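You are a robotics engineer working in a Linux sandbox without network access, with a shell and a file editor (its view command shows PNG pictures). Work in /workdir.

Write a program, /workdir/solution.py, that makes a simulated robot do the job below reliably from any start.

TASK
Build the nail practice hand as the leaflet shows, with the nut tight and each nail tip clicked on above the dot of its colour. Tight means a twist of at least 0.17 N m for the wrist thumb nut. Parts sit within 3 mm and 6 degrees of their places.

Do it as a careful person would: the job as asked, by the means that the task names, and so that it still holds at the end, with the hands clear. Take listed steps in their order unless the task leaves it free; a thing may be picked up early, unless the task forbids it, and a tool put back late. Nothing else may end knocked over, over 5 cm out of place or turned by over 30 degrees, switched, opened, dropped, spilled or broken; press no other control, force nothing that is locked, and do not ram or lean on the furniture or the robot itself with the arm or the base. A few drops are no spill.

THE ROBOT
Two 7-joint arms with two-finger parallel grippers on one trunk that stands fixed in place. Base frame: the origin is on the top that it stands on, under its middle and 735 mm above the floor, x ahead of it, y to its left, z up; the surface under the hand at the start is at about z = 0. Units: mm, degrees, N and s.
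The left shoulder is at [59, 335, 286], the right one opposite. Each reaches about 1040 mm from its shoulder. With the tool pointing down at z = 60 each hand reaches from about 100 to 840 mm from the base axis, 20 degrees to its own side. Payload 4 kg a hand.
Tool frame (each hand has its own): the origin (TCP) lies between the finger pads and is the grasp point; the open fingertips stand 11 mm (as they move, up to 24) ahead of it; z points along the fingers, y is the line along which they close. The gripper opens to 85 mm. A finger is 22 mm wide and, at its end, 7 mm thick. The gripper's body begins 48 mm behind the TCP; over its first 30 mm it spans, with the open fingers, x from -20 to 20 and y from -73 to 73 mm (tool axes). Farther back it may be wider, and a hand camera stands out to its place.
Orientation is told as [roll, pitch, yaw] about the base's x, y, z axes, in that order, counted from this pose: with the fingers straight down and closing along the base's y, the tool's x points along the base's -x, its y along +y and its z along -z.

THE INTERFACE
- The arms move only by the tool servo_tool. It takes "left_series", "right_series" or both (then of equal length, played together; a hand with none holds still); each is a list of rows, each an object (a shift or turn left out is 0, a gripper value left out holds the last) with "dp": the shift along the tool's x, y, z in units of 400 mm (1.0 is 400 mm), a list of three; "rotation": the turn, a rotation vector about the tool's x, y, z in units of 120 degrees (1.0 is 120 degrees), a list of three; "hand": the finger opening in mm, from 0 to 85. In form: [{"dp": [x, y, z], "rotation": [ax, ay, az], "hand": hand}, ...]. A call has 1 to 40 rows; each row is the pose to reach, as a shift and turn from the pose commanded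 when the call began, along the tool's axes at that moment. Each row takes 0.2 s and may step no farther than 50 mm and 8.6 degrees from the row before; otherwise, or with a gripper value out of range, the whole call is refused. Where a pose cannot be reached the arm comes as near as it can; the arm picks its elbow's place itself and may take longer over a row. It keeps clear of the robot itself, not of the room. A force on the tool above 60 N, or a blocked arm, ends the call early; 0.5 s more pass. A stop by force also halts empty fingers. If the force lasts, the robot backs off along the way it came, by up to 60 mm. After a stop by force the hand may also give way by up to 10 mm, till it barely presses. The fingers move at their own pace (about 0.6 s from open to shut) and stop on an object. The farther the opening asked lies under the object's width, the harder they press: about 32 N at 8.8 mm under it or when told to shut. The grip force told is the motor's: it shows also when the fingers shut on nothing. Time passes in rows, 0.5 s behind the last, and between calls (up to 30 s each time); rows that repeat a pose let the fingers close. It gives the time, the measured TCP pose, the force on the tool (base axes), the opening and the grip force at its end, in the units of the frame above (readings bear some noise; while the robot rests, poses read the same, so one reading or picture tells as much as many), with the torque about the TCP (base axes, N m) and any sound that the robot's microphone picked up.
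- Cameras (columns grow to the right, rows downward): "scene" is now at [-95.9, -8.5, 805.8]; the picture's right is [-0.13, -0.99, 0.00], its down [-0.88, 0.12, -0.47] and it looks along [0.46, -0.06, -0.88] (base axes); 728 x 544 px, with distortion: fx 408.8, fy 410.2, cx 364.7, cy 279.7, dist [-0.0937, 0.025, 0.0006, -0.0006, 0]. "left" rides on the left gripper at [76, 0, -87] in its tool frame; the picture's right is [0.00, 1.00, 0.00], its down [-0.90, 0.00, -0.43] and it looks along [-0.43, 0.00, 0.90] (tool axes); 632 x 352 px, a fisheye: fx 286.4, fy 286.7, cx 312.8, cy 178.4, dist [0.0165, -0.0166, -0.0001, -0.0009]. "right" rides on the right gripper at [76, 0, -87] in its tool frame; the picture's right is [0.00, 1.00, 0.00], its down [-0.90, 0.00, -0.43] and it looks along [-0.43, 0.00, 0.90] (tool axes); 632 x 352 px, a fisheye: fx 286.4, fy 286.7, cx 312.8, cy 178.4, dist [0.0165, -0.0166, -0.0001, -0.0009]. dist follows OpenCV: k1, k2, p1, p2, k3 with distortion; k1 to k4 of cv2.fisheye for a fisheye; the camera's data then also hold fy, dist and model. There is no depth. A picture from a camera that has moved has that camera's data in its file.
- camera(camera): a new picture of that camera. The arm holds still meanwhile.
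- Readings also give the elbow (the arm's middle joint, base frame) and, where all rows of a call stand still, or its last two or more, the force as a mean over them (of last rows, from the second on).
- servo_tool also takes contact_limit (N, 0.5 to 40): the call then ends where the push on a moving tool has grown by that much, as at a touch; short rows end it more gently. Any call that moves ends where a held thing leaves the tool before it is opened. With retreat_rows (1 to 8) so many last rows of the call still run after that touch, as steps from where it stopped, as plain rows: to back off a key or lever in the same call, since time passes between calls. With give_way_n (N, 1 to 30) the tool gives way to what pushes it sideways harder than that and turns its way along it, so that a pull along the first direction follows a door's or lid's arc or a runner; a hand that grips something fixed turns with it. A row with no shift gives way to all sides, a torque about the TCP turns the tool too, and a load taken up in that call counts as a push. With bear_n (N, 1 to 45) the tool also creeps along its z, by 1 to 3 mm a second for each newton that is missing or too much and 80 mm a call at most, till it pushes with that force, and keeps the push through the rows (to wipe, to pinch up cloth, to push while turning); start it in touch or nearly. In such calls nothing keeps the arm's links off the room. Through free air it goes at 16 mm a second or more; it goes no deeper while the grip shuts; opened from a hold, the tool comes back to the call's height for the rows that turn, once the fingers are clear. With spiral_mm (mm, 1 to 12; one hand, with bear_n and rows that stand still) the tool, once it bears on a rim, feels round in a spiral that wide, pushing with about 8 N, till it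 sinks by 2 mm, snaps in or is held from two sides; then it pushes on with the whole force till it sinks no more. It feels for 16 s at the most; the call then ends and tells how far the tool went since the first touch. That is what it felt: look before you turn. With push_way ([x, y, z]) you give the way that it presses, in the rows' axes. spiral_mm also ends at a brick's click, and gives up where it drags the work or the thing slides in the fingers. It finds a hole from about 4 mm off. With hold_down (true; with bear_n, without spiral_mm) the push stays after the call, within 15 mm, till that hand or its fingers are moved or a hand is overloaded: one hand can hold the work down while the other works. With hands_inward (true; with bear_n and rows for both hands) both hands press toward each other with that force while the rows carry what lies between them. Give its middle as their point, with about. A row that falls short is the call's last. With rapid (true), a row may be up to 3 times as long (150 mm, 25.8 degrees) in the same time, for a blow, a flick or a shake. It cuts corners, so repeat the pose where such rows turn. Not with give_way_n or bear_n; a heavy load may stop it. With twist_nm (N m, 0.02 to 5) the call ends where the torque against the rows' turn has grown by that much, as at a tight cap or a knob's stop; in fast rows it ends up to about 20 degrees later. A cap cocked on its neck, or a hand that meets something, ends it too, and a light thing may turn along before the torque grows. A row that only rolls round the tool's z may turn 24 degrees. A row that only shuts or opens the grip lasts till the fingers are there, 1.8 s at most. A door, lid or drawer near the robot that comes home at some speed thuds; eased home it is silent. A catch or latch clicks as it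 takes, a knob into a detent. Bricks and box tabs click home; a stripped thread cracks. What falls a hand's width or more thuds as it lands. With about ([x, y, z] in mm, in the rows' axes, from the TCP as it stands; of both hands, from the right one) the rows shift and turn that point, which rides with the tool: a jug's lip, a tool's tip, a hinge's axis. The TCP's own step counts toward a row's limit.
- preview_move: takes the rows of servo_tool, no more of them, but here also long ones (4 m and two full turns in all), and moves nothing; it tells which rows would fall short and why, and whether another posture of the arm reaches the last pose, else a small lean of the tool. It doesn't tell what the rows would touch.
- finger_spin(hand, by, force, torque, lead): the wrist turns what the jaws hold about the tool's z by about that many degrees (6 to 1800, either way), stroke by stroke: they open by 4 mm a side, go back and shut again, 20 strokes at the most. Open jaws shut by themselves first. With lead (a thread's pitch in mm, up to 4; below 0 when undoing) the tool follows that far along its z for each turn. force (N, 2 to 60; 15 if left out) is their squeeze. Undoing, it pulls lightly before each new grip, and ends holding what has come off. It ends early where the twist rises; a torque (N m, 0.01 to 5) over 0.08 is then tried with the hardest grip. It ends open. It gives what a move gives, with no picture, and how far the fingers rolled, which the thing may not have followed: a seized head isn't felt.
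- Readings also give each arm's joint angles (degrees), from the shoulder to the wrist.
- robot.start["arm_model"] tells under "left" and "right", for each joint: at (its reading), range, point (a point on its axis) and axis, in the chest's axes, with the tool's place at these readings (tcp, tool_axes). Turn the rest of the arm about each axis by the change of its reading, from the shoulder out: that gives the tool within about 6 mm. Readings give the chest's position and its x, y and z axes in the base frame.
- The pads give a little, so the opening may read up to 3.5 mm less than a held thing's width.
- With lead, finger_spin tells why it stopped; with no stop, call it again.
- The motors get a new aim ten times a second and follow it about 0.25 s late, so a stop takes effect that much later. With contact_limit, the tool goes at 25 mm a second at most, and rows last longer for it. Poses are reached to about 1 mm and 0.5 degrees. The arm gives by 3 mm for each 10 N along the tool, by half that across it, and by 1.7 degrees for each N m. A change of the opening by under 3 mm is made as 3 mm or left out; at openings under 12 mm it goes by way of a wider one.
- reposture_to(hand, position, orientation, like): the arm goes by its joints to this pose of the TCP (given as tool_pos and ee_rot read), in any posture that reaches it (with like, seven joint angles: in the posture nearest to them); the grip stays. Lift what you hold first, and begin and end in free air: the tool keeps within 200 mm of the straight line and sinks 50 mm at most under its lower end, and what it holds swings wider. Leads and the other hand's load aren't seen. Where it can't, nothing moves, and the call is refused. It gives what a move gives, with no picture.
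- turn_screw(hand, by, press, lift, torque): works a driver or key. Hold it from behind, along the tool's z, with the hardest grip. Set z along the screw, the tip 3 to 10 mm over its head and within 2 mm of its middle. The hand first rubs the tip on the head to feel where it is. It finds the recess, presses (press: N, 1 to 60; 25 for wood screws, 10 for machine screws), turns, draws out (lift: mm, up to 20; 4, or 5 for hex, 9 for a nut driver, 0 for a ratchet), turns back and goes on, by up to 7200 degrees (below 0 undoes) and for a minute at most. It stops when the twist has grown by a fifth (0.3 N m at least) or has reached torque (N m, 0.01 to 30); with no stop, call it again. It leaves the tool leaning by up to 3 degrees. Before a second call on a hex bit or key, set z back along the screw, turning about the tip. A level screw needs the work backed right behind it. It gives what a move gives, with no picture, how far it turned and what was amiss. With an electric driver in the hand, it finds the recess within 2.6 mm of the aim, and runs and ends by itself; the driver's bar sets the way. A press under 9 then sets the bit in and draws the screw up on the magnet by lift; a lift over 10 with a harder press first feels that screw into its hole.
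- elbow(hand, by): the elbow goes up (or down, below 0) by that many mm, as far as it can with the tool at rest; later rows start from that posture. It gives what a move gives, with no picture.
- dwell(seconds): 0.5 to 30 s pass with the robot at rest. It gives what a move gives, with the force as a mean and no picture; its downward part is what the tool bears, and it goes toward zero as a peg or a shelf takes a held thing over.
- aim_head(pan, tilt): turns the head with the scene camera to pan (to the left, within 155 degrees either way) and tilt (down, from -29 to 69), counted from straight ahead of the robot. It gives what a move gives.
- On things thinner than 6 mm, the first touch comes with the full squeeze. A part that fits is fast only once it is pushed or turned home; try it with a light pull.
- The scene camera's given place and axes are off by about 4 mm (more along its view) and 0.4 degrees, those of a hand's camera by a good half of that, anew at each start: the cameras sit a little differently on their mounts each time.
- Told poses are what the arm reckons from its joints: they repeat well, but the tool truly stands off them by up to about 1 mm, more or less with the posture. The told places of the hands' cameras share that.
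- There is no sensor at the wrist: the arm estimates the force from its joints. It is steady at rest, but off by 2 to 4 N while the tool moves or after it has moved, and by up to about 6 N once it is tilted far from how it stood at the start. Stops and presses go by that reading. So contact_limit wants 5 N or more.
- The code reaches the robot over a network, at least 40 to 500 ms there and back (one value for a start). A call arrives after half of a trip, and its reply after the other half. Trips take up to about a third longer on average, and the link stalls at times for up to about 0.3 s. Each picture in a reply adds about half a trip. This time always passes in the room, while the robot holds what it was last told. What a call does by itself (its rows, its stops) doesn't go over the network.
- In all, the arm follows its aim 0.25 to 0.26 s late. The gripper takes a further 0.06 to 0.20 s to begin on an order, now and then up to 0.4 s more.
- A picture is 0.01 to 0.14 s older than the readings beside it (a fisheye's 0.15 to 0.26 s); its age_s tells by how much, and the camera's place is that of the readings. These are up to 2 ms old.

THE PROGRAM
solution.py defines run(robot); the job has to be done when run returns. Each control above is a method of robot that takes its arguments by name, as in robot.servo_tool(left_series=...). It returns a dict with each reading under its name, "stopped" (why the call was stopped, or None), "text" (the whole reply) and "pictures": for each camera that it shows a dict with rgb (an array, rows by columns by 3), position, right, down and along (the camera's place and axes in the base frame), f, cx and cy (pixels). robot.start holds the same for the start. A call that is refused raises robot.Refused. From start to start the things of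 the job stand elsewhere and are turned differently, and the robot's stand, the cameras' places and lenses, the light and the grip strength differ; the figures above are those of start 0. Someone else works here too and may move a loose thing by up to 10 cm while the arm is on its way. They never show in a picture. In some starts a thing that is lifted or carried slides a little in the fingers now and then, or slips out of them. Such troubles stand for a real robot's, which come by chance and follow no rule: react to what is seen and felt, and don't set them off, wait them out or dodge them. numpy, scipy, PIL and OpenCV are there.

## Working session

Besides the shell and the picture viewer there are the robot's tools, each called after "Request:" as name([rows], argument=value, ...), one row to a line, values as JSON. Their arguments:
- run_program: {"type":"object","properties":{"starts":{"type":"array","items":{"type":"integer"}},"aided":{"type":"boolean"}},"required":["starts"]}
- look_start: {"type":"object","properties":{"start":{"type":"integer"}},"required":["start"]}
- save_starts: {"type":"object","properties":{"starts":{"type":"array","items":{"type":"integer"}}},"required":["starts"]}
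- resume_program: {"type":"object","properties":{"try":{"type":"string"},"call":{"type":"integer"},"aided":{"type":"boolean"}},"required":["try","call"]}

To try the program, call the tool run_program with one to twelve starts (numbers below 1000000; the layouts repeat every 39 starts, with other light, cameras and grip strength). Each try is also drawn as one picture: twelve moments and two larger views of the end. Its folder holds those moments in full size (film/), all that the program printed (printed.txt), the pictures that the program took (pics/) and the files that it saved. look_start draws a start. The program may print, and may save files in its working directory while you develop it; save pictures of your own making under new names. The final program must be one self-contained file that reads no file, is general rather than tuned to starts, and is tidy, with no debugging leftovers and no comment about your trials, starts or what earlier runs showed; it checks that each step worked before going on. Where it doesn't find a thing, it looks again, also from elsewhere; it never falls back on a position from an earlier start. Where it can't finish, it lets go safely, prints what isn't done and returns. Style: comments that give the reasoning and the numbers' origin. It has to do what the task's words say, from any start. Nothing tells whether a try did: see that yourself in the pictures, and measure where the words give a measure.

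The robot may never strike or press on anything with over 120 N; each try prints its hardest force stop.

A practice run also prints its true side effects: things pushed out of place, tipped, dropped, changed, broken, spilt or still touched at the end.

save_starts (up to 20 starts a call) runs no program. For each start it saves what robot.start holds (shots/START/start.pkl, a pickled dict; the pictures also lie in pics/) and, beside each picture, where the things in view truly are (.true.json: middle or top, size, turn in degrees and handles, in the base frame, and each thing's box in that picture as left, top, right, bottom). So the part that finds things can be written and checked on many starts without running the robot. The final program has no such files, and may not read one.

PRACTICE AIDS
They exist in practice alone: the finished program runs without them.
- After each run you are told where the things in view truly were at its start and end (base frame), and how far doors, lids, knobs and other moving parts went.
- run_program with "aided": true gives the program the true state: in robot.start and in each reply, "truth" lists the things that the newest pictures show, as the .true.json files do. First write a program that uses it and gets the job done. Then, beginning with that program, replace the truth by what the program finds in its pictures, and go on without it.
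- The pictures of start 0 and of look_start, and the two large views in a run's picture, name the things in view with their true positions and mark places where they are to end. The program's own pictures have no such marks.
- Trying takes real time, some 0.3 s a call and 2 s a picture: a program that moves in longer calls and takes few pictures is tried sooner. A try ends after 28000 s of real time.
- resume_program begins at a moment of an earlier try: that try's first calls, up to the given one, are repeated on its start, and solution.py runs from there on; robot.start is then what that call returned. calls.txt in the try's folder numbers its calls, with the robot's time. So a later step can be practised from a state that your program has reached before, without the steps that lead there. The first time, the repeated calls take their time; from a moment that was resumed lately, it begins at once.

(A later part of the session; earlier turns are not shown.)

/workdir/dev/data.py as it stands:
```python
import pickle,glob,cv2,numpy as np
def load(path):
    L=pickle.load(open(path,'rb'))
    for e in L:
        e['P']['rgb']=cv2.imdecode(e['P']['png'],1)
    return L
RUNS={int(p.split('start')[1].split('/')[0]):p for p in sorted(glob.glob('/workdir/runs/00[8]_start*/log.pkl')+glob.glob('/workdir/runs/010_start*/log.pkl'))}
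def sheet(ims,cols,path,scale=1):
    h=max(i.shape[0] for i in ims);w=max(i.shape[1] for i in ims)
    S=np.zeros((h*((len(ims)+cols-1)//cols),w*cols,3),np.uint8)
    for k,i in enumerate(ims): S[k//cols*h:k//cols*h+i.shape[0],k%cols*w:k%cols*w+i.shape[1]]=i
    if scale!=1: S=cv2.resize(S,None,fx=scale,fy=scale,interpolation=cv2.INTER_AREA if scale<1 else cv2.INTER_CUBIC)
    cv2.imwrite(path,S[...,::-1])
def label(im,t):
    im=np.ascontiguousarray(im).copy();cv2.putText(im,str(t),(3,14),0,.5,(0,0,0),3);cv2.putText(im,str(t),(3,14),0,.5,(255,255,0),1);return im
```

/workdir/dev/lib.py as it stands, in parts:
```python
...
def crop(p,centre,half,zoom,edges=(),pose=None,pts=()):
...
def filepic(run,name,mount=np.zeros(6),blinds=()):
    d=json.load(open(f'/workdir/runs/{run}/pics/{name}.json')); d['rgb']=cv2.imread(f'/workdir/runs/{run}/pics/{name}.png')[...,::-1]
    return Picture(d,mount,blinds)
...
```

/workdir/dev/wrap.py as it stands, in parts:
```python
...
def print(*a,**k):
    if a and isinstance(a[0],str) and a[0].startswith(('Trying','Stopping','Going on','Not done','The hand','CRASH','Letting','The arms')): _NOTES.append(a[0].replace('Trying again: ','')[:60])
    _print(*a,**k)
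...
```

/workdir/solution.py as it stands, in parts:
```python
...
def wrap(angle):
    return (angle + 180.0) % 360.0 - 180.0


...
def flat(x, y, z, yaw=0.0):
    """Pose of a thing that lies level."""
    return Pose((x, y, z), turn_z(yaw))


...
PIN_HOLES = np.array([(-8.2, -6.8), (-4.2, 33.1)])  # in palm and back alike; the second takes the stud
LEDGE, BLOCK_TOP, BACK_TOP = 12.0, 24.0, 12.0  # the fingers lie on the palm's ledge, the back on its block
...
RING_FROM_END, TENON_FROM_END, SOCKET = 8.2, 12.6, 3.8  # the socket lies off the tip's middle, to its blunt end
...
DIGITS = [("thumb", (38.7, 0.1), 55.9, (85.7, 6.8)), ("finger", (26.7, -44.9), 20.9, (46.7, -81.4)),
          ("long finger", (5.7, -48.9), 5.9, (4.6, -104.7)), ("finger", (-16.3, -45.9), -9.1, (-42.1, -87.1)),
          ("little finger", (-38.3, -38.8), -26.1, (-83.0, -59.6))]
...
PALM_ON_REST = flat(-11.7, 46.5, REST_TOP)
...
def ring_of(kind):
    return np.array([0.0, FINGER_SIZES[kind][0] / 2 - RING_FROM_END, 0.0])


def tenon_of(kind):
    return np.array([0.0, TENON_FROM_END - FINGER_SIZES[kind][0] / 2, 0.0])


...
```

Request:
run_program(starts=[312,313,315,316,318,320,321,323,325,326,329,334])

```text
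start 312: the program ran to its end; ended at 1104 s after 578 calls; force stops 0; side effects: none; picture: runs/063_start312/film.png
truly, at the start (base frame, mm): practice hand rest middle [547.0, 73.0, 31.0], turned -86.0 degrees; palm piece middle [790.0, -15.0, 16.0], turned 170.0 degrees; practice thumb middle [301.0, 24.0, 12.0], turned 91.0 degrees; practice finger middle [373.0, -43.0, 12.0], turned 169.0 degrees; practice long finger middle [265.0, -68.0, 12.0], turned -180.0 degrees; practice finger middle [190.0, -102.0, 12.0], turned 92.0 degrees; practice little finger middle [314.0, -54.0, 12.0], turned 180.0 degrees; hand back piece middle [924.0, -53.0, 10.0], turned 19.0 degrees; red nail tip middle [378.0, 30.0, 8.0], turned 172.0 degrees; white nail tip middle [377.0, 115.0, 4.0], turned -143.0 degrees; pink nail tip middle [164.0, 57.0, 8.0], turned 152.0 degrees; purple nail tip middle [104.0, 101.0, 4.0], turned -108.0 degrees; teal nail tip middle [91.0, 27.0, 4.0], turned -79.0 degrees; wrist thumb nut middle [798.0, 84.0, 11.0], turned -77.0 degrees; practice hand leaflet middle [499.0, -314.0, 133.0], turned 178.0 degrees; finger parts tray middle [265.0, -35.0, 5.0], turned -180.0 degrees
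truly, at the end (base frame, mm): practice hand rest middle [547.0, 72.0, 31.0], turned -86.0 degrees; palm piece middle [593.0, 87.0, 26.0], turned -87.0 degrees; practice thumb middle [582.0, 26.0, 34.0], turned -30.0 degrees; practice finger middle [518.0, 42.0, 34.0], turned -64.0 degrees; practice long finger middle [503.0, 72.0, 34.0], turned -80.0 degrees; practice finger middle [511.0, 104.0, 34.0], turned -96.0 degrees; practice little finger middle [525.0, 134.0, 34.0], turned -112.0 degrees; hand back piece middle [593.0, 86.0, 44.0], turned -86.0 degrees; red nail tip middle [569.0, 2.0, 41.0], turned -30.0 degrees; white nail tip middle [485.0, 26.0, 41.0], turned -64.0 degrees; pink nail tip middle [460.0, 64.0, 41.0], turned -81.0 degrees; purple nail tip middle [475.0, 108.0, 41.0], turned -95.0 degrees; teal nail tip middle [498.0, 145.0, 41.0], turned -112.0 degrees; wrist thumb nut middle [626.0, 93.0, 57.0], turned -167.0 degrees; day cream jar middle [370.0, -590.0, 217.0], turned -180.0 degrees; payment card middle [490.0, -550.0, 185.0], turned 90.0 degrees
truly, parts that move: card reader enter key slides from 0 (shut) to 2 (open) mm: -0 at the start, -0 to -0 on the way, -0 at the end; card reader five key slides from 0 (shut) to 2 (open) mm: -0 at the start, -0 to -0 on the way, -0 at the end; card reader cancel key slides from 0 (shut) to 2 (open) mm: -0 at the start, -0 to -0 on the way, -0 at the end
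The hand is built, its nut tight and all tips clicked on.

start 313: the program ran to its end; ended at 1086 s after 572 calls; force stops 0; side effects: none; picture: runs/063_start313/film.png
truly, at the start (base frame, mm): practice hand rest middle [335.0, 223.0, 31.0], turned -87.0 degrees; palm piece middle [419.0, 439.0, 16.0], turned -93.0 degrees; practice thumb middle [402.0, -134.0, 12.0], turned -90.0 degrees; practice finger middle [411.0, 13.0, 12.0], turned -90.0 degrees; practice long finger middle [418.0, -85.0, 12.0], turned -90.0 degrees; practice finger middle [390.0, -197.0, 12.0], turned -72.0 degrees; practice little finger middle [404.0, -36.0, 12.0], turned -90.0 degrees; hand back piece middle [426.0, 569.0, 10.0], turned -93.0 degrees; red nail tip middle [294.0, -15.0, 8.0], turned 106.0 degrees; white nail tip middle [247.0, -231.0, 4.0], turned 59.0 degrees; pink nail tip middle [281.0, -85.0, 8.0], turned -10.0 degrees; purple nail tip middle [232.0, 34.0, 4.0], turned 27.0 degrees; teal nail tip middle [310.0, -258.0, 4.0], turned 178.0 degrees; wrist thumb nut middle [319.0, 626.0, 11.0], turned 116.0 degrees; finger parts tray middle [385.0, -85.0, 5.0], turned -90.0 degrees; practice hand leaflet middle [652.0, 290.0, 133.0], turned -91.0 degrees
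truly, at the end (base frame, mm): practice hand rest middle [335.0, 223.0, 31.0], turned -87.0 degrees; palm piece middle [381.0, 237.0, 26.0], turned -87.0 degrees; practice thumb middle [369.0, 176.0, 34.0], turned -31.0 degrees; practice finger middle [305.0, 194.0, 34.0], turned -66.0 degrees; practice long finger middle [290.0, 223.0, 34.0], turned -81.0 degrees; practice finger middle [299.0, 255.0, 34.0], turned -96.0 degrees; practice little finger middle [314.0, 285.0, 34.0], turned -112.0 degrees; hand back piece middle [380.0, 237.0, 44.0], turned -87.0 degrees; red nail tip middle [355.0, 153.0, 41.0], turned -30.0 degrees; white nail tip middle [272.0, 179.0, 41.0], turned -66.0 degrees; pink nail tip middle [248.0, 216.0, 41.0], turned -82.0 degrees; purple nail tip middle [263.0, 259.0, 41.0], turned -96.0 degrees; teal nail tip middle [286.0, 296.0, 41.0], turned -113.0 degrees; wrist thumb nut middle [414.0, 243.0, 57.0], turned 1.0 degrees; palm parts tray middle [391.0, 508.0, 5.0], turned -93.0 degrees
Trying again: the nut has slipped out of the jaws.
The hand is built, its nut tight and all tips clicked on.

start 315: the program ran to its end; ended at 1302 s after 627 calls; force stops 0; side effects: none; picture: runs/063_start315/film.png
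truly, at the start (base frame, mm): practice hand rest middle [554.0, 59.0, 31.0], turned 4.0 degrees; palm piece middle [775.0, -86.0, 16.0], turned -178.0 degrees; practice thumb middle [216.0, -52.0, 12.0], turned 180.0 degrees; practice finger middle [371.0, -39.0, 12.0], turned 150.0 degrees; practice long finger middle [265.0, -68.0, 12.0], turned 180.0 degrees; practice finger middle [167.0, -61.0, 12.0], turned -180.0 degrees; practice little finger middle [314.0, -54.0, 12.0], turned 180.0 degrees; hand back piece middle [905.0, -82.0, 10.0], turned -178.0 degrees; red nail tip middle [292.0, 55.0, 8.0], turned 175.0 degrees; white nail tip middle [186.0, 54.0, 8.0], turned -131.0 degrees; pink nail tip middle [363.0, 35.0, 8.0], turned -180.0 degrees; purple nail tip middle [239.0, 34.0, 8.0], turned 102.0 degrees; teal nail tip middle [91.0, 37.0, 4.0], turned 22.0 degrees; wrist thumb nut middle [731.0, 165.0, 7.0], turned -97.0 degrees; practice hand leaflet middle [500.0, -307.0, 133.0], turned -177.0 degrees; finger parts tray middle [265.0, -35.0, 5.0], turned 180.0 degrees
truly, at the end (base frame, mm): practice hand rest middle [554.0, 59.0, 31.0], turned 4.0 degrees; palm piece middle [540.0, 105.0, 26.0], turned 5.0 degrees; practice thumb middle [601.0, 95.0, 34.0], turned 60.0 degrees; practice finger middle [585.0, 31.0, 34.0], turned 25.0 degrees; practice long finger middle [557.0, 15.0, 34.0], turned 9.0 degrees; practice finger middle [524.0, 22.0, 34.0], turned -6.0 degrees; practice little finger middle [494.0, 37.0, 34.0], turned -23.0 degrees; hand back piece middle [540.0, 105.0, 44.0], turned 4.0 degrees; red nail tip middle [625.0, 81.0, 41.0], turned 60.0 degrees; white nail tip middle [600.0, -2.0, 41.0], turned 26.0 degrees; pink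 nail tip middle [564.0, -28.0, 41.0], turned 10.0 degrees; purple nail tip middle [520.0, -14.0, 41.0], turned -4.0 degrees; teal nail tip middle [483.0, 10.0, 41.0], turned -21.0 degrees; wrist thumb nut middle [532.0, 138.0, 57.0], turned -98.0 degrees; day cream jar middle [370.0, -590.0, 217.0], turned -180.0 degrees; payment card middle [490.0, -550.0, 185.0], turned 90.0 degrees
truly, parts that move: card reader enter key slides from 0 (shut) to 2 (open) mm: -0 at the start, -0 to -0 on the way, -0 at the end; card reader five key slides from 0 (shut) to 2 (open) mm: -0 at the start, -0 to -0 on the way, -0 at the end; card reader cancel key slides from 0 (shut) to 2 (open) mm: -0 at the start, -0 to -0 on the way, -0 at the end
Trying again: the jaws don't get down beside the thumb.
Planning anew: the thumb is not where it seemed to be.
The hand is built, its nut tight and all tips clicked on.

start 316: the program ran to its end; ended at 1183 s after 518 calls; force stops 0; side effects: none; picture: runs/063_start316/film.png
truly, at the start (base frame, mm): practice hand rest middle [219.0, 144.0, 31.0], turned -177.0 degrees; palm piece middle [313.0, 425.0, 16.0], turned -78.0 degrees; practice thumb middle [357.0, -192.0, 12.0], turned -95.0 degrees; practice finger middle [349.0, -30.0, 12.0], turned -111.0 degrees; practice long finger middle [318.0, -135.0, 12.0], turned -90.0 degrees; practice finger middle [311.0, -233.0, 12.0], turned -90.0 degrees; practice little finger middle [304.0, -86.0, 12.0], turned -90.0 degrees; hand back piece middle [286.0, 552.0, 10.0], turned -78.0 degrees; red nail tip middle [195.0, -71.0, 8.0], turned 171.0 degrees; white nail tip middle [217.0, -202.0, 8.0], turned 28.0 degrees; pink nail tip middle [215.0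, -37.0, 8.0], turned -90.0 degrees; purple nail tip middle [205.0, -122.0, 8.0], turned 8.0 degrees; teal nail tip middle [140.0, -232.0, 4.0], turned -26.0 degrees; wrist thumb nut middle [196.0, 495.0, 11.0], turned -24.0 degrees; practice hand leaflet middle [551.0, 117.0, 133.0], turned -95.0 degrees; guest water cup middle [800.0, -400.0, 228.0], turned 180.0 degrees
truly, at the end (base frame, mm): practice hand rest middle [219.0, 144.0, 31.0], turned -177.0 degrees; palm piece middle [232.0, 98.0, 26.0], turned -177.0 degrees; practice thumb middle [172.0, 110.0, 34.0], turned -122.0 degrees; practice finger middle [189.0, 174.0, 34.0], turned -156.0 degrees; practice long finger middle [218.0, 189.0, 34.0], turned -171.0 degrees; practice finger middle [251.0, 181.0, 34.0], turned 173.0 degrees; practice little finger middle [280.0, 165.0, 34.0], turned 157.0 degrees; hand back piece middle [232.0, 98.0, 44.0], turned -177.0 degrees; red nail tip middle [148.0, 124.0, 41.0], turned -121.0 degrees; white nail tip middle [174.0, 208.0, 41.0], turned -156.0 degrees; pink nail tip middle [212.0, 232.0, 41.0], turned -172.0 degrees; purple nail tip middle [255.0, 217.0, 41.0], turned 173.0 degrees; teal nail tip middle [292.0, 192.0, 41.0], turned 157.0 degrees; wrist thumb nut middle [239.0, 65.0, 57.0], turned 150.0 degrees; till plug middle [800.0, 540.0, 197.0], turned 180.0 degrees; desk bell middle [810.0, -530.0, 216.0], turned 180.0 degrees
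truly, parts that move: card reader cancel key slides from 0 (shut) to 2 (open) mm: -0 at the start, -0 to -0 on the way, -0 at the end; card reader enter key slides from 0 (shut) to 2 (open) mm: -0 at the start, -0 to -0 on the way, -0 at the end
The hand is built, its nut tight and all tips clicked on.

start 318: the program ran to its end; ended at 1222 s after 625 calls; force stops 0; side effects: none; picture: runs/063_start318/film.png
truly, at the start (base frame, mm): practice hand rest middle [542.0, 34.0, 31.0], turned -171.0 degrees; palm piece middle [791.0, 2.0, 16.0], turned 170.0 degrees; practice thumb middle [216.0, -52.0, 12.0], turned -180.0 degrees; practice finger middle [376.0, -44.0, 12.0], turned 166.0 degrees; practice long finger middle [313.0, -130.0, 12.0], turned -88.0 degrees; practice finger middle [167.0, -61.0, 12.0], turned -180.0 degrees; practice little finger middle [314.0, -54.0, 12.0], turned -180.0 degrees; hand back piece middle [919.0, -20.0, 10.0], turned 170.0 degrees; red nail tip middle [166.0, 192.0, 4.0], turned -48.0 degrees; white nail tip middle [330.0, 62.0, 8.0], turned 171.0 degrees; pink nail tip middle [368.0, 67.0, 8.0], turned 107.0 degrees; purple nail tip middle [265.0, 35.0, 8.0], turned 180.0 degrees; teal nail tip middle [100.0, 45.0, 4.0], turned -105.0 degrees; wrist thumb nut middle [981.0, 74.0, 11.0], turned -134.0 degrees; practice hand leaflet middle [462.0, -307.0, 133.0], turned -179.0 degrees; finger parts tray middle [265.0, -35.0, 5.0], turned -180.0 degrees
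truly, at the end (base frame, mm): practice hand rest middle [542.0, 33.0, 31.0], turned -171.0 degrees; palm piece middle [560.0, -11.0, 26.0], turned -172.0 degrees; practice thumb middle [498.0, -5.0, 34.0], turned -114.0 degrees; practice finger middle [510.0, 60.0, 34.0], turned -149.0 degrees; practice long finger middle [537.0, 78.0, 34.0], turned -164.0 degrees; practice finger middle [570.0, 72.0, 34.0], turned -180.0 degrees; practice little finger middle [602.0, 60.0, 34.0], turned 162.0 degrees; hand back piece middle [560.0, -11.0, 44.0], turned -172.0 degrees; red nail tip middle [473.0, 6.0, 41.0], turned -116.0 degrees; white nail tip middle [491.0, 91.0, 41.0], turned -150.0 degrees; pink nail tip middle [525.0, 119.0, 41.0], turned -165.0 degrees; purple nail tip middle [570.0, 108.0, 41.0], turned 179.0 degrees; teal nail tip middle [611.0, 88.0, 41.0], turned 162.0 degrees; wrist thumb nut middle [570.0, -43.0, 57.0], turned 48.0 degrees; day cream jar middle [370.0, -590.0, 217.0], turned -180.0 degrees; payment card middle [490.0, -550.0, 185.0], turned 90.0 degrees
truly, parts that move: card reader enter key slides from 0 (shut) to 2 (open) mm: -0 at the start, -0 to -0 on the way, -0 at the end; card reader five key slides from 0 (shut) to 2 (open) mm: -0 at the start, -0 to -0 on the way, -0 at the end; card reader cancel key slides from 0 (shut) to 2 (open) mm: -0 at the start, -0 to -0 on the way, -0 at the end
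The hand is built, its nut tight and all tips clicked on.

start 320: the program ran to its end; ended at 1323 s after 648 calls; force stops 0; side effects: none; picture: runs/063_start320/film.png
truly, at the start (base frame, mm): practice hand rest middle [313.0, 226.0, 31.0], turned -89.0 degrees; palm piece middle [442.0, 435.0, 16.0], turned -89.0 degrees; practice thumb middle [235.0, 63.0, 8.0], turned -13.0 degrees; practice finger middle [499.0, 168.0, 8.0], turned 67.0 degrees; practice long finger middle [432.0, -105.0, 12.0], turned 113.0 degrees; practice finger middle [411.0, -183.0, 12.0], turned -90.0 degrees; practice little finger middle [404.0, -36.0, 12.0], turned -90.0 degrees; hand back piece middle [441.0, 565.0, 10.0], turned -89.0 degrees; red nail tip middle [281.0, -6.0, 8.0], turned 149.0 degrees; white nail tip middle [301.0, -208.0, 8.0], turned -65.0 degrees; pink nail tip middle [265.0, -260.0, 4.0], turned -142.0 degrees; purple nail tip middle [239.0, -209.0, 4.0], turned 51.0 degrees; teal nail tip middle [298.0, -81.0, 8.0], turned -153.0 degrees; wrist thumb nut middle [240.0, 564.0, 7.0], turned -63.0 degrees; finger parts tray middle [385.0, -85.0, 5.0], turned -90.0 degrees; practice hand leaflet middle [664.0, 217.0, 133.0], turned -91.0 degrees
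truly, at the end (base frame, mm): practice hand rest middle [312.0, 227.0, 31.0], turned -89.0 degrees; palm piece middle [358.0, 239.0, 26.0], turned -90.0 degrees; practice thumb middle [345.0, 178.0, 34.0], turned -33.0 degrees; practice finger middle [281.0, 198.0, 34.0], turned -66.0 degrees; practice long finger middle [267.0, 228.0, 34.0], turned -82.0 degrees; practice finger middle [276.0, 260.0, 34.0], turned -98.0 degrees; practice little finger middle [293.0, 289.0, 34.0], turned -114.0 degrees; hand back piece middle [358.0, 239.0, 44.0], turned -90.0 degrees; red nail tip middle [330.0, 155.0, 41.0], turned -32.0 degrees; white nail tip middle [248.0, 183.0, 41.0], turned -68.0 degrees; pink nail tip middle [224.0, 222.0, 41.0], turned -84.0 degrees; purple nail tip middle [240.0, 266.0, 41.0], turned -99.0 degrees; teal nail tip middle [266.0, 302.0, 41.0], turned -116.0 degrees; wrist thumb nut middle [392.0, 244.0, 57.0], turned -160.0 degrees; palm parts tray middle [411.0, 503.0, 5.0], turned -89.0 degrees
truly, parts that move: card reader enter key slides from 0 (shut) to 2 (open) mm: -0 at the start, -0 to -0 on the way, -0 at the end
Trying again: the jaws closed to 2.3 mm on the finger.
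The hand is built, its nut tight and all tips clicked on.

start 321: the program ran to its end; ended at 7478 s after 2873 calls; force stops 0; side effects: none; picture: runs/063_start321/film.png
truly, at the start (base frame, mm): practice hand rest middle [349.0, 198.0, 31.0], turned -173.0 degrees; palm piece middle [329.0, 444.0, 16.0], turned -115.0 degrees; practice thumb middle [402.0, -134.0, 12.0], turned -90.0 degrees; practice finger middle [411.0, 13.0, 12.0], turned -90.0 degrees; practice long finger middle [418.0, -85.0, 12.0], turned -90.0 degrees; practice finger middle [422.0, -181.0, 12.0], turned 100.0 degrees; practice little finger middle [404.0, -36.0, 12.0], turned -90.0 degrees; hand back piece middle [383.0, 562.0, 10.0], turned -115.0 degrees; red nail tip middle [315.0, -36.0, 8.0], turned -90.0 degrees; white nail tip middle [281.0, -164.0, 8.0], turned -65.0 degrees; pink nail tip middle [315.0, 13.0, 8.0], turned -90.0 degrees; purple nail tip middle [312.0, -235.0, 4.0], turned 104.0 degrees; teal nail tip middle [236.0, -225.0, 4.0], turned -75.0 degrees; wrist thumb nut middle [285.0, 591.0, 11.0], turned 120.0 degrees; finger parts tray middle [385.0, -85.0, 5.0], turned -90.0 degrees; practice hand leaflet middle [661.0, 176.0, 133.0], turned -87.0 degrees
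truly, at the end (base frame, mm): practice hand rest middle [348.0, 197.0, 31.0], turned -174.0 degrees; palm piece middle [365.0, 153.0, 26.0], turned -175.0 degrees; practice thumb middle [304.0, 161.0, 34.0], turned -118.0 degrees; practice finger middle [318.0, 226.0, 34.0], turned -151.0 degrees; practice long finger middle [346.0, 242.0, 34.0], turned -167.0 degrees; practice finger middle [379.0, 236.0, 34.0], turned 178.0 degrees; practice little finger middle [409.0, 223.0, 34.0], turned 163.0 degrees; hand back piece middle [365.0, 152.0, 44.0], turned -174.0 degrees; red nail tip middle [280.0, 173.0, 41.0], turned -118.0 degrees; white nail tip middle [300.0, 258.0, 41.0], turned -152.0 degrees; pink nail tip middle [336.0, 284.0, 41.0], turned -168.0 degrees; purple nail tip middle [380.0, 272.0, 41.0], turned 178.0 degrees; teal nail tip middle [418.0, 251.0, 41.0], turned 162.0 degrees; wrist thumb nut middle [373.0, 120.0, 57.0], turned -63.0 degrees; palm parts tray middle [328.0, 519.0, 5.0], turned -115.0 degrees
truly, parts that move: card reader enter key slides from 0 (shut) to 2 (open) mm: -0 at the start, -0 to -0 on the way, -0 at the end; card reader cancel key slides from 0 (shut) to 2 (open) mm: -0 at the start, -0 to -0 on the way, -0 at the end
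Trying again: the nut is not seen on its seat.
Trying again: the nut is not to be found.
Trying again: the nut is not to be found.
Trying again: the nut is not to be found.
Planning anew: the nut spins freely, so it is upside down.
Trying again: the red tip has slipped out of the jaws.
The hand is built, its nut tight and all tips clicked on.

start 323: the program ran to its end; ended at 1239 s after 634 calls; force stops 0; side effects: none; picture: runs/063_start323/film.png
truly, at the start (base frame, mm): practice hand rest middle [313.0, 227.0, 31.0], turned -92.0 degrees; palm piece middle [379.0, 445.0, 16.0], turned -80.0 degrees; practice thumb middle [497.0, -113.0, 12.0], turned 3.0 degrees; practice finger middle [471.0, 188.0, 8.0], turned 1.0 degrees; practice long finger middle [400.0, -79.0, 12.0], turned 85.0 degrees; practice finger middle [398.0, -169.0, 12.0], turned 86.0 degrees; practice little finger middle [412.0, -43.0, 12.0], turned -90.0 degrees; hand back piece middle [357.0, 574.0, 10.0], turned -80.0 degrees; red nail tip middle [323.0, -43.0, 8.0], turned -90.0 degrees; white nail tip middle [316.0, -171.0, 8.0], turned 99.0 degrees; pink nail tip middle [230.0, 29.0, 4.0], turned -71.0 degrees; purple nail tip middle [286.0, -50.0, 8.0], turned -29.0 degrees; teal nail tip middle [323.0, -141.0, 8.0], turned -90.0 degrees; wrist thumb nut middle [272.0, 373.0, 11.0], turned 162.0 degrees; finger parts tray middle [393.0, -92.0, 5.0], turned -90.0 degrees; practice hand leaflet middle [654.0, 145.0, 133.0], turned -89.0 degrees
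truly, at the end (base frame, mm): practice hand rest middle [313.0, 227.0, 31.0], turned -92.0 degrees; palm piece middle [361.0, 237.0, 26.0], turned -92.0 degrees; practice thumb middle [343.0, 177.0, 34.0], turned -37.0 degrees; practice finger middle [281.0, 201.0, 34.0], turned -70.0 degrees; practice long finger middle [269.0, 231.0, 34.0], turned -86.0 degrees; practice finger middle [280.0, 263.0, 34.0], turned -101.0 degrees; practice little finger middle [298.0, 291.0, 34.0], turned -118.0 degrees; hand back piece middle [361.0, 237.0, 44.0], turned -92.0 degrees; red nail tip middle [326.0, 155.0, 41.0], turned -36.0 degrees; white nail tip middle [247.0, 188.0, 41.0], turned -71.0 degrees; pink nail tip middle [226.0, 228.0, 41.0], turned -86.0 degrees; purple nail tip middle [245.0, 270.0, 41.0], turned -101.0 degrees; teal nail tip middle [272.0, 305.0, 41.0], turned -117.0 degrees; wrist thumb nut middle [394.0, 240.0, 57.0], turned 56.0 degrees; palm parts tray middle [336.0, 506.0, 5.0], turned -80.0 degrees
truly, parts that move: card reader enter key slides from 0 (shut) to 2 (open) mm: -0 at the start, -0 to -0 on the way, -0 at the end
The hand is built, its nut tight and all tips clicked on.

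start 325: the program ran to its end; ended at 2089 s after 909 calls; force stops 0; side effects: none; picture: runs/063_start325/film.png
truly, at the start (base frame, mm): practice hand rest middle [570.0, -39.0, 31.0], turned -5.0 degrees; palm piece middle [768.0, -67.0, 16.0], turned 180.0 degrees; practice thumb middle [216.0, -52.0, 12.0], turned 180.0 degrees; practice finger middle [429.0, -47.0, 8.0], turned 0.0 degrees; practice long finger middle [265.0, -68.0, 12.0], turned 180.0 degrees; practice finger middle [167.0, -61.0, 12.0], turned 180.0 degrees; practice little finger middle [314.0, -54.0, 12.0], turned 180.0 degrees; hand back piece middle [898.0, -67.0, 10.0], turned 180.0 degrees; red nail tip middle [325.0, 58.0, 8.0], turned 39.0 degrees; white nail tip middle [151.0, 37.0, 8.0], turned -77.0 degrees; pink nail tip middle [381.0, 36.0, 8.0], turned 102.0 degrees; purple nail tip middle [253.0, 42.0, 8.0], turned -48.0 degrees; teal nail tip middle [92.0, 61.0, 4.0], turned -135.0 degrees; wrist thumb nut middle [724.0, 241.0, 7.0], turned -107.0 degrees; practice hand leaflet middle [495.0, -305.0, 133.0], turned -177.0 degrees; card reader enter key middle [564.0, -536.0, 210.0], slid to -0.0 (shut 0.0, open 2.0)
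truly, at the end (base frame, mm): practice hand rest middle [579.0, -10.0, 31.0], turned -3.0 degrees; palm piece middle [570.0, 37.0, 26.0], turned -3.0 degrees; practice thumb middle [630.0, 18.0, 34.0], turned 52.0 degrees; practice finger middle [605.0, -43.0, 34.0], turned 18.0 degrees; practice long finger middle [575.0, -54.0, 34.0], turned 2.0 degrees; practice finger middle [543.0, -43.0, 34.0], turned -14.0 degrees; practice little finger middle [515.0, -25.0, 34.0], turned -30.0 degrees; hand back piece middle [570.0, 37.0, 44.0], turned -3.0 degrees; red nail tip middle [651.0, 1.0, 41.0], turned 53.0 degrees; white nail tip middle [616.0, -77.0, 41.0], turned 18.0 degrees; pink nail tip middle [577.0, -98.0, 41.0], turned 3.0 degrees; purple nail tip middle [535.0, -78.0, 41.0], turned -13.0 degrees; teal nail tip middle [501.0, -51.0, 41.0], turned -28.0 degrees; wrist thumb nut middle [568.0, 71.0, 57.0], turned -126.0 degrees; day cream jar middle [370.0, -590.0, 217.0], turned -180.0 degrees; payment card middle [490.0, -550.0, 185.0], turned 90.0 degrees
truly, parts that move: card reader enter key slides from 0 (shut) to 2 (open) mm: -0 at the start, -0 to -0 on the way, -0 at the end; card reader cancel key slides from 0 (shut) to 2 (open) mm: -0 at the start, -0 to -0 on the way, -0 at the end; card reader five key slides from 0 (shut) to 2 (open) mm: -0 at the start, -0 to -0 on the way, -0 at the end
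The hand is built, its nut tight and all tips clicked on.

start 326: the program ran to its end; ended at 1175 s after 572 calls; force stops 0; side effects: none; picture: runs/063_start326/film.png
truly, at the start (base frame, mm): practice hand rest middle [276.0, 204.0, 31.0], turned -80.0 degrees; palm piece middle [342.0, 440.0, 16.0], turned -87.0 degrees; practice thumb middle [312.0, -126.0, 12.0], turned 95.0 degrees; practice finger middle [368.0, -13.0, 12.0], turned -4.0 degrees; practice long finger middle [318.0, -85.0, 12.0], turned -90.0 degrees; practice finger middle [311.0, -183.0, 12.0], turned -90.0 degrees; practice little finger middle [304.0, -36.0, 12.0], turned -90.0 degrees; hand back piece middle [326.0, 580.0, 10.0], turned 10.0 degrees; red nail tip middle [176.0, -77.0, 8.0], turned -176.0 degrees; white nail tip middle [214.0, -239.0, 4.0], turned 102.0 degrees; pink nail tip middle [200.0, -30.0, 8.0], turned -87.0 degrees; purple nail tip middle [158.0, -225.0, 4.0], turned -86.0 degrees; teal nail tip middle [213.0, -75.0, 8.0], turned -81.0 degrees; wrist thumb nut middle [146.0, 507.0, 7.0], turned -158.0 degrees; practice hand leaflet middle [562.0, 201.0, 133.0], turned -91.0 degrees; finger parts tray middle [285.0, -85.0, 5.0], turned -90.0 degrees
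truly, at the end (base frame, mm): practice hand rest middle [275.0, 205.0, 31.0], turned -79.0 degrees; palm piece middle [319.0, 225.0, 26.0], turned -80.0 degrees; practice thumb middle [315.0, 163.0, 34.0], turned -24.0 degrees; practice finger middle [250.0, 172.0, 34.0], turned -57.0 degrees; practice long finger middle [231.0, 199.0, 34.0], turned -73.0 degrees; practice finger middle [235.0, 233.0, 34.0], turned -88.0 degrees; practice little finger middle [246.0, 263.0, 34.0], turned -104.0 degrees; hand back piece middle [319.0, 225.0, 44.0], turned -80.0 degrees; red nail tip middle [304.0, 138.0, 41.0], turned -23.0 degrees; white nail tip middle [219.0, 153.0, 41.0], turned -58.0 degrees; pink nail tip middle [190.0, 187.0, 41.0], turned -73.0 degrees; purple nail tip middle [199.0, 231.0, 41.0], turned -88.0 degrees; teal nail tip middle [218.0, 271.0, 41.0], turned -105.0 degrees; wrist thumb nut middle [351.0, 236.0, 57.0], turned 126.0 degrees; desk bell middle [810.0, -480.0, 216.0], turned 180.0 degrees
truly, parts that move: card reader enter key slides from 0 (shut) to 2 (open) mm: -0 at the start, -0 to -0 on the way, -0 at the end
Trying again: the little finger has slipped out of the jaws.
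Planning anew: the finger lies otherwise than planned for.
The hand is built, its nut tight and all tips clicked on.

start 329: the program ran to its end; ended at 1417 s after 667 calls; force stops 0; side effects: none; picture: runs/063_start329/film.png
truly, at the start (base frame, mm): practice hand rest middle [541.0, 38.0, 31.0], turned -177.0 degrees; palm piece middle [786.0, 18.0, 16.0], turned 156.0 degrees; practice thumb middle [223.0, -50.0, 12.0], turned 178.0 degrees; practice finger middle [491.0, -145.0, 8.0], turned 88.0 degrees; practice long finger middle [271.0, -68.0, 12.0], turned 178.0 degrees; practice finger middle [173.0, -57.0, 12.0], turned 178.0 degrees; practice little finger middle [321.0, -56.0, 12.0], turned 178.0 degrees; hand back piece middle [902.0, -60.0, 10.0], turned 119.0 degrees; red nail tip middle [301.0, 62.0, 8.0], turned 161.0 degrees; white nail tip middle [369.0, 29.0, 8.0], turned -172.0 degrees; pink nail tip middle [100.0, 35.0, 4.0], turned 35.0 degrees; purple nail tip middle [339.0, 70.0, 8.0], turned 83.0 degrees; teal nail tip middle [244.0, 35.0, 8.0], turned -11.0 degrees; wrist thumb nut middle [911.0, 76.0, 11.0], turned 51.0 degrees; practice hand leaflet middle [538.0, -306.0, 133.0], turned -176.0 degrees; card reader enter key middle [564.0, -536.0, 210.0], slid to -0.0 (shut 0.0, open 2.0)
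truly, at the end (base frame, mm): practice hand rest middle [541.0, 38.0, 31.0], turned -177.0 degrees; palm piece middle [555.0, -8.0, 26.0], turned -178.0 degrees; practice thumb middle [494.0, 4.0, 34.0], turned -121.0 degrees; practice finger middle [512.0, 68.0, 34.0], turned -156.0 degrees; practice long finger middle [542.0, 82.0, 34.0], turned -171.0 degrees; practice finger middle [574.0, 73.0, 34.0], turned 173.0 degrees; practice little finger middle [603.0, 58.0, 34.0], turned 158.0 degrees; hand back piece middle [554.0, -8.0, 44.0], turned -177.0 degrees; red nail tip middle [471.0, 18.0, 41.0], turned -122.0 degrees; white nail tip middle [497.0, 101.0, 41.0], turned -157.0 degrees; pink nail tip middle [535.0, 125.0, 41.0], turned -171.0 degrees; purple nail tip middle [578.0, 109.0, 41.0], turned 173.0 degrees; teal nail tip middle [615.0, 85.0, 41.0], turned 156.0 degrees; wrist thumb nut middle [561.0, -41.0, 57.0], turned -132.0 degrees; day cream jar middle [370.0, -590.0, 217.0], turned -180.0 degrees; payment card middle [490.0, -550.0, 185.0], turned 90.0 degrees
truly, parts that move: card reader enter key slides from 0 (shut) to 2 (open) mm: -0 at the start, -0 to -0 on the way, -0 at the end; card reader cancel key slides from 0 (shut) to 2 (open) mm: -0 at the start, -0 to -0 on the way, -0 at the end; card reader five key slides from 0 (shut) to 2 (open) mm: -0 at the start, -0 to -0 on the way, -0 at the end
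Trying again: the jaws don't get down beside the finger.
Planning anew: the finger is not where it seemed to be.
The hand is built, its nut tight and all tips clicked on.

start 334: the program ran to its end; ended at 1181 s after 615 calls; force stops 0; side effects: none; picture: runs/063_start334/film.png
truly, at the start (base frame, mm): practice hand rest middle [315.0, 205.0, 31.0], turned -79.0 degrees; palm piece middle [381.0, 437.0, 16.0], turned -101.0 degrees; practice thumb middle [412.0, -141.0, 12.0], turned -92.0 degrees; practice finger middle [399.0, -7.0, 12.0], turned 151.0 degrees; practice long finger middle [430.0, -93.0, 12.0], turned -92.0 degrees; practice finger middle [419.0, -191.0, 12.0], turned -92.0 degrees; practice little finger middle [477.0, -43.0, 12.0], turned -113.0 degrees; hand back piece middle [353.0, 584.0, 10.0], turned -36.0 degrees; red nail tip middle [297.0, -26.0, 8.0], turned 64.0 degrees; white nail tip middle [306.0, -204.0, 8.0], turned 40.0 degrees; pink nail tip middle [299.0, 27.0, 8.0], turned -62.0 degrees; purple nail tip middle [185.0, -186.0, 4.0], turned 123.0 degrees; teal nail tip middle [311.0, -101.0, 8.0], turned -139.0 degrees; wrist thumb nut middle [275.0, 459.0, 11.0], turned 44.0 degrees; practice hand leaflet middle [669.0, 251.0, 133.0], turned -91.0 degrees; finger parts tray middle [397.0, -92.0, 5.0], turned -92.0 degrees
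truly, at the end (base frame, mm): practice hand rest middle [315.0, 205.0, 31.0], turned -79.0 degrees; palm piece middle [359.0, 225.0, 26.0], turned -79.0 degrees; practice thumb middle [357.0, 163.0, 34.0], turned -22.0 degrees; practice finger middle [290.0, 172.0, 34.0], turned -58.0 degrees; practice long finger middle [272.0, 198.0, 34.0], turned -73.0 degrees; practice finger middle [276.0, 231.0, 34.0], turned -88.0 degrees; practice little finger middle [285.0, 263.0, 34.0], turned -105.0 degrees; hand back piece middle [359.0, 225.0, 44.0], turned -79.0 degrees; red nail tip middle [346.0, 138.0, 41.0], turned -23.0 degrees; white nail tip middle [260.0, 152.0, 41.0], turned -57.0 degrees; pink nail tip middle [230.0, 186.0, 41.0], turned -72.0 degrees; purple nail tip middle [239.0, 230.0, 41.0], turned -87.0 degrees; teal nail tip middle [257.0, 271.0, 41.0], turned -106.0 degrees; wrist thumb nut middle [390.0, 236.0, 57.0], turned -44.0 degrees; palm parts tray middle [363.0, 508.0, 5.0], turned -101.0 degrees
truly, parts that move: card reader enter key slides from 0 (shut) to 2 (open) mm: -0 at the start, -0 to -0 on the way, -0 at the end; card reader cancel key slides from 0 (shut) to 2 (open) mm: -0 at the start, -0 to -0 on the way, -0 at the end
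The hand is built, its nut tight and all tips clicked on.
```

```bash
cd /workdir/dev; cmp ../solution.py ../runs/063_start334/solution.py && echo same; export OMP_NUM_THREADS=1; cat > _c.py <<'E'
from lib import *
D={312:"547 72 -86|593 87 -87|582 26 -30|518 42 -64|503 72 -80|511 104 -96|525 134 -112|593 86 -86|569 2 -30|485 26 -64|460 64 -81|475 108 -95|498 145 -112|626 93 0",
313:"335 223 -87|381 237 -87|369 176 -31|305 194 -66|290 223 -81|299 255 -96|314 285 -112|380 237 -87|355 153 -30|272 179 -66|248 216 -82|263 259 -96|286 296 -113|414 243 0",
315:"554 59 4|540 105 5|601 95 60|585 31 25|557 15 9|524 22 -6|494 37 -23|540 105 4|625 81 60|600 -2 26|564 -28 10|520 -14 -4|483 10 -21|532 138 0",
316:"219 144 -177|232 98 -177|172 110 -122|189 174 -156|218 189 -171|251 181 173|280 165 157|232 98 -177|148 124 -121|174 208 -156|212 232 -172|255 217 173|292 192 157|239 65 0",
318:"542 33 -171|560 -11 -172|498 -5 -114|510 60 -149|537 78 -164|570 72 -180|602 60 162|560 -11 -172|473 6 -116|491 91 -150|525 119 -165|570 108 179|611 88 162|570 -43 0",
320:"312 227 -89|358 239 -90|345 178 -33|281 198 -66|267 228 -82|276 260 -98|293 289 -114|358 239 -90|330 155 -32|248 183 -68|224 222 -84|240 266 -99|266 302 -116|392 244 0",
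321:"348 197 -174|365 153 -175|304 161 -118|318 226 -151|346 242 -167|379 236 178|409 223 163|365 152 -174|280 173 -118|300 258 -152|336 284 -168|380 272 178|418 251 162|373 120 0",
323:"313 227 -92|361 237 -92|343 177 -37|281 201 -70|269 231 -86|280 263 -101|298 291 -118|361 237 -92|326 155 -36|247 188 -71|226 228 -86|245 270 -101|272 305 -117|394 240 0",
325:"579 -10 -3|570 37 -3|630 18 52|605 -43 18|575 -54 2|543 -43 -14|515 -25 -30|570 37 -3|651 1 53|616 -77 18|577 -98 3|535 -78 -13|501 -51 -28|568 71 0",
326:"275 205 -79|319 225 -80|315 163 -24|250 172 -57|231 199 -73|235 233 -88|246 263 -104|319 225 -80|304 138 -23|219 153 -58|190 187 -73|199 231 -88|218 271 -105|351 236 0",
329:"541 38 -177|555 -8 -178|494 4 -121|512 68 -156|542 82 -171|574 73 173|603 58 158|554 -8 -177|471 18 -122|497 101 -157|535 125 -171|578 109 173|615 85 156|561 -41 0",
334:"315 205 -79|359 225 -79|357 163 -22|290 172 -58|272 198 -73|276 231 -88|285 263 -105|359 225 -79|346 138 -23|260 152 -57|230 186 -72|239 230 -87|257 271 -106|390 236 0"}
F=[PALM_ON_REST*flat(*peg,LEDGE,d)*flat(*-ring_of(k)) for k,peg,d,_ in DIGITS]
S=[PALM_ON_REST,*F,PALM_ON_REST,*[f*flat(0,tenon_of(k[0])[1]-SOCKET,0) for f,k in zip(F,DIGITS)],PALM_ON_REST*flat(*PIN_HOLES[1],0)]
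ims=[]
for s,t in D.items():
    v=[list(map(float,x.split())) for x in t.split('|')];rest=flat(v[0][0],v[0][1],0,v[0][2])
    d=[np.linalg.norm((rest*q).p[:2]-x[:2]) for q,x in zip(S,v[1:])];a=[abs(wrap((rest*q).yaw-x[2])) for q,x in zip(S[:-1],v[1:])]
    print(s,round(max(d),1),'mm',round(max(a),1),'deg',end='; ')
    run=f'063_start{s}';n=max((os.path.basename(f)[:-5] for f in glob.glob(f'/workdir/runs/{run}/pics/*.json') if 'scene' not in f),key=lambda n:int(n.split('_')[0]))
    ims.append(label(crop(filepic(run,n),(v[0][0],v[0][1],25),135,300),s))
sheet(ims,4,'/workdir/tmp/end63.png')
E
python3 _c.py
```

```text
same
312 2.2 mm 1.1 deg; 313 1.1 mm 1.1 deg; 315 2.5 mm 1.1 deg; 316 1.2 mm 0.9 deg; 318 1.5 mm 1.1 deg; 320 2.4 mm 2.1 deg; 321 2.1 mm 3.1 deg; 323 1.7 mm 1.1 deg; 325 1.6 mm 1.9 deg; 326 1.9 mm 1.1 deg; 329 2.4 mm 1.1 deg; 334 2.1 mm 1.1 deg; 
```

View /workdir/tmp/end63.png

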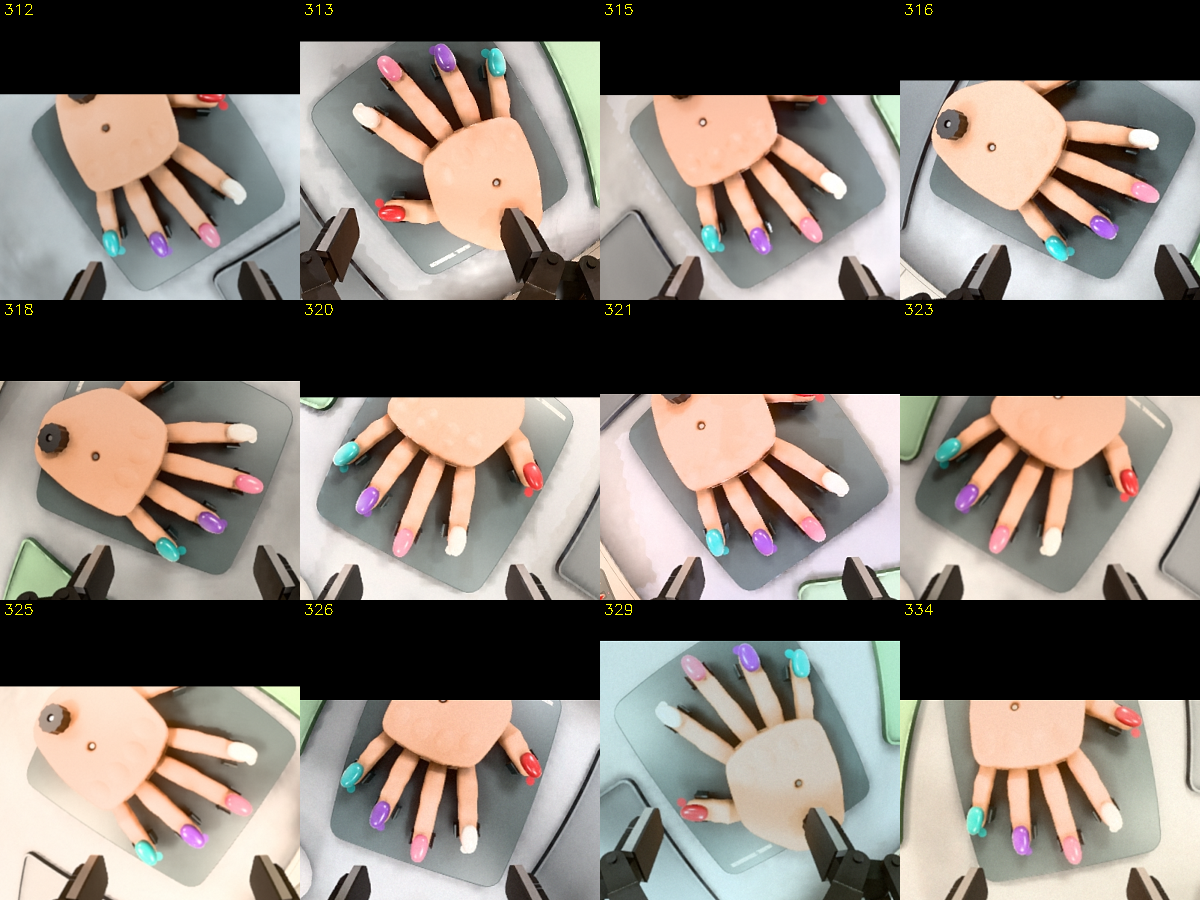

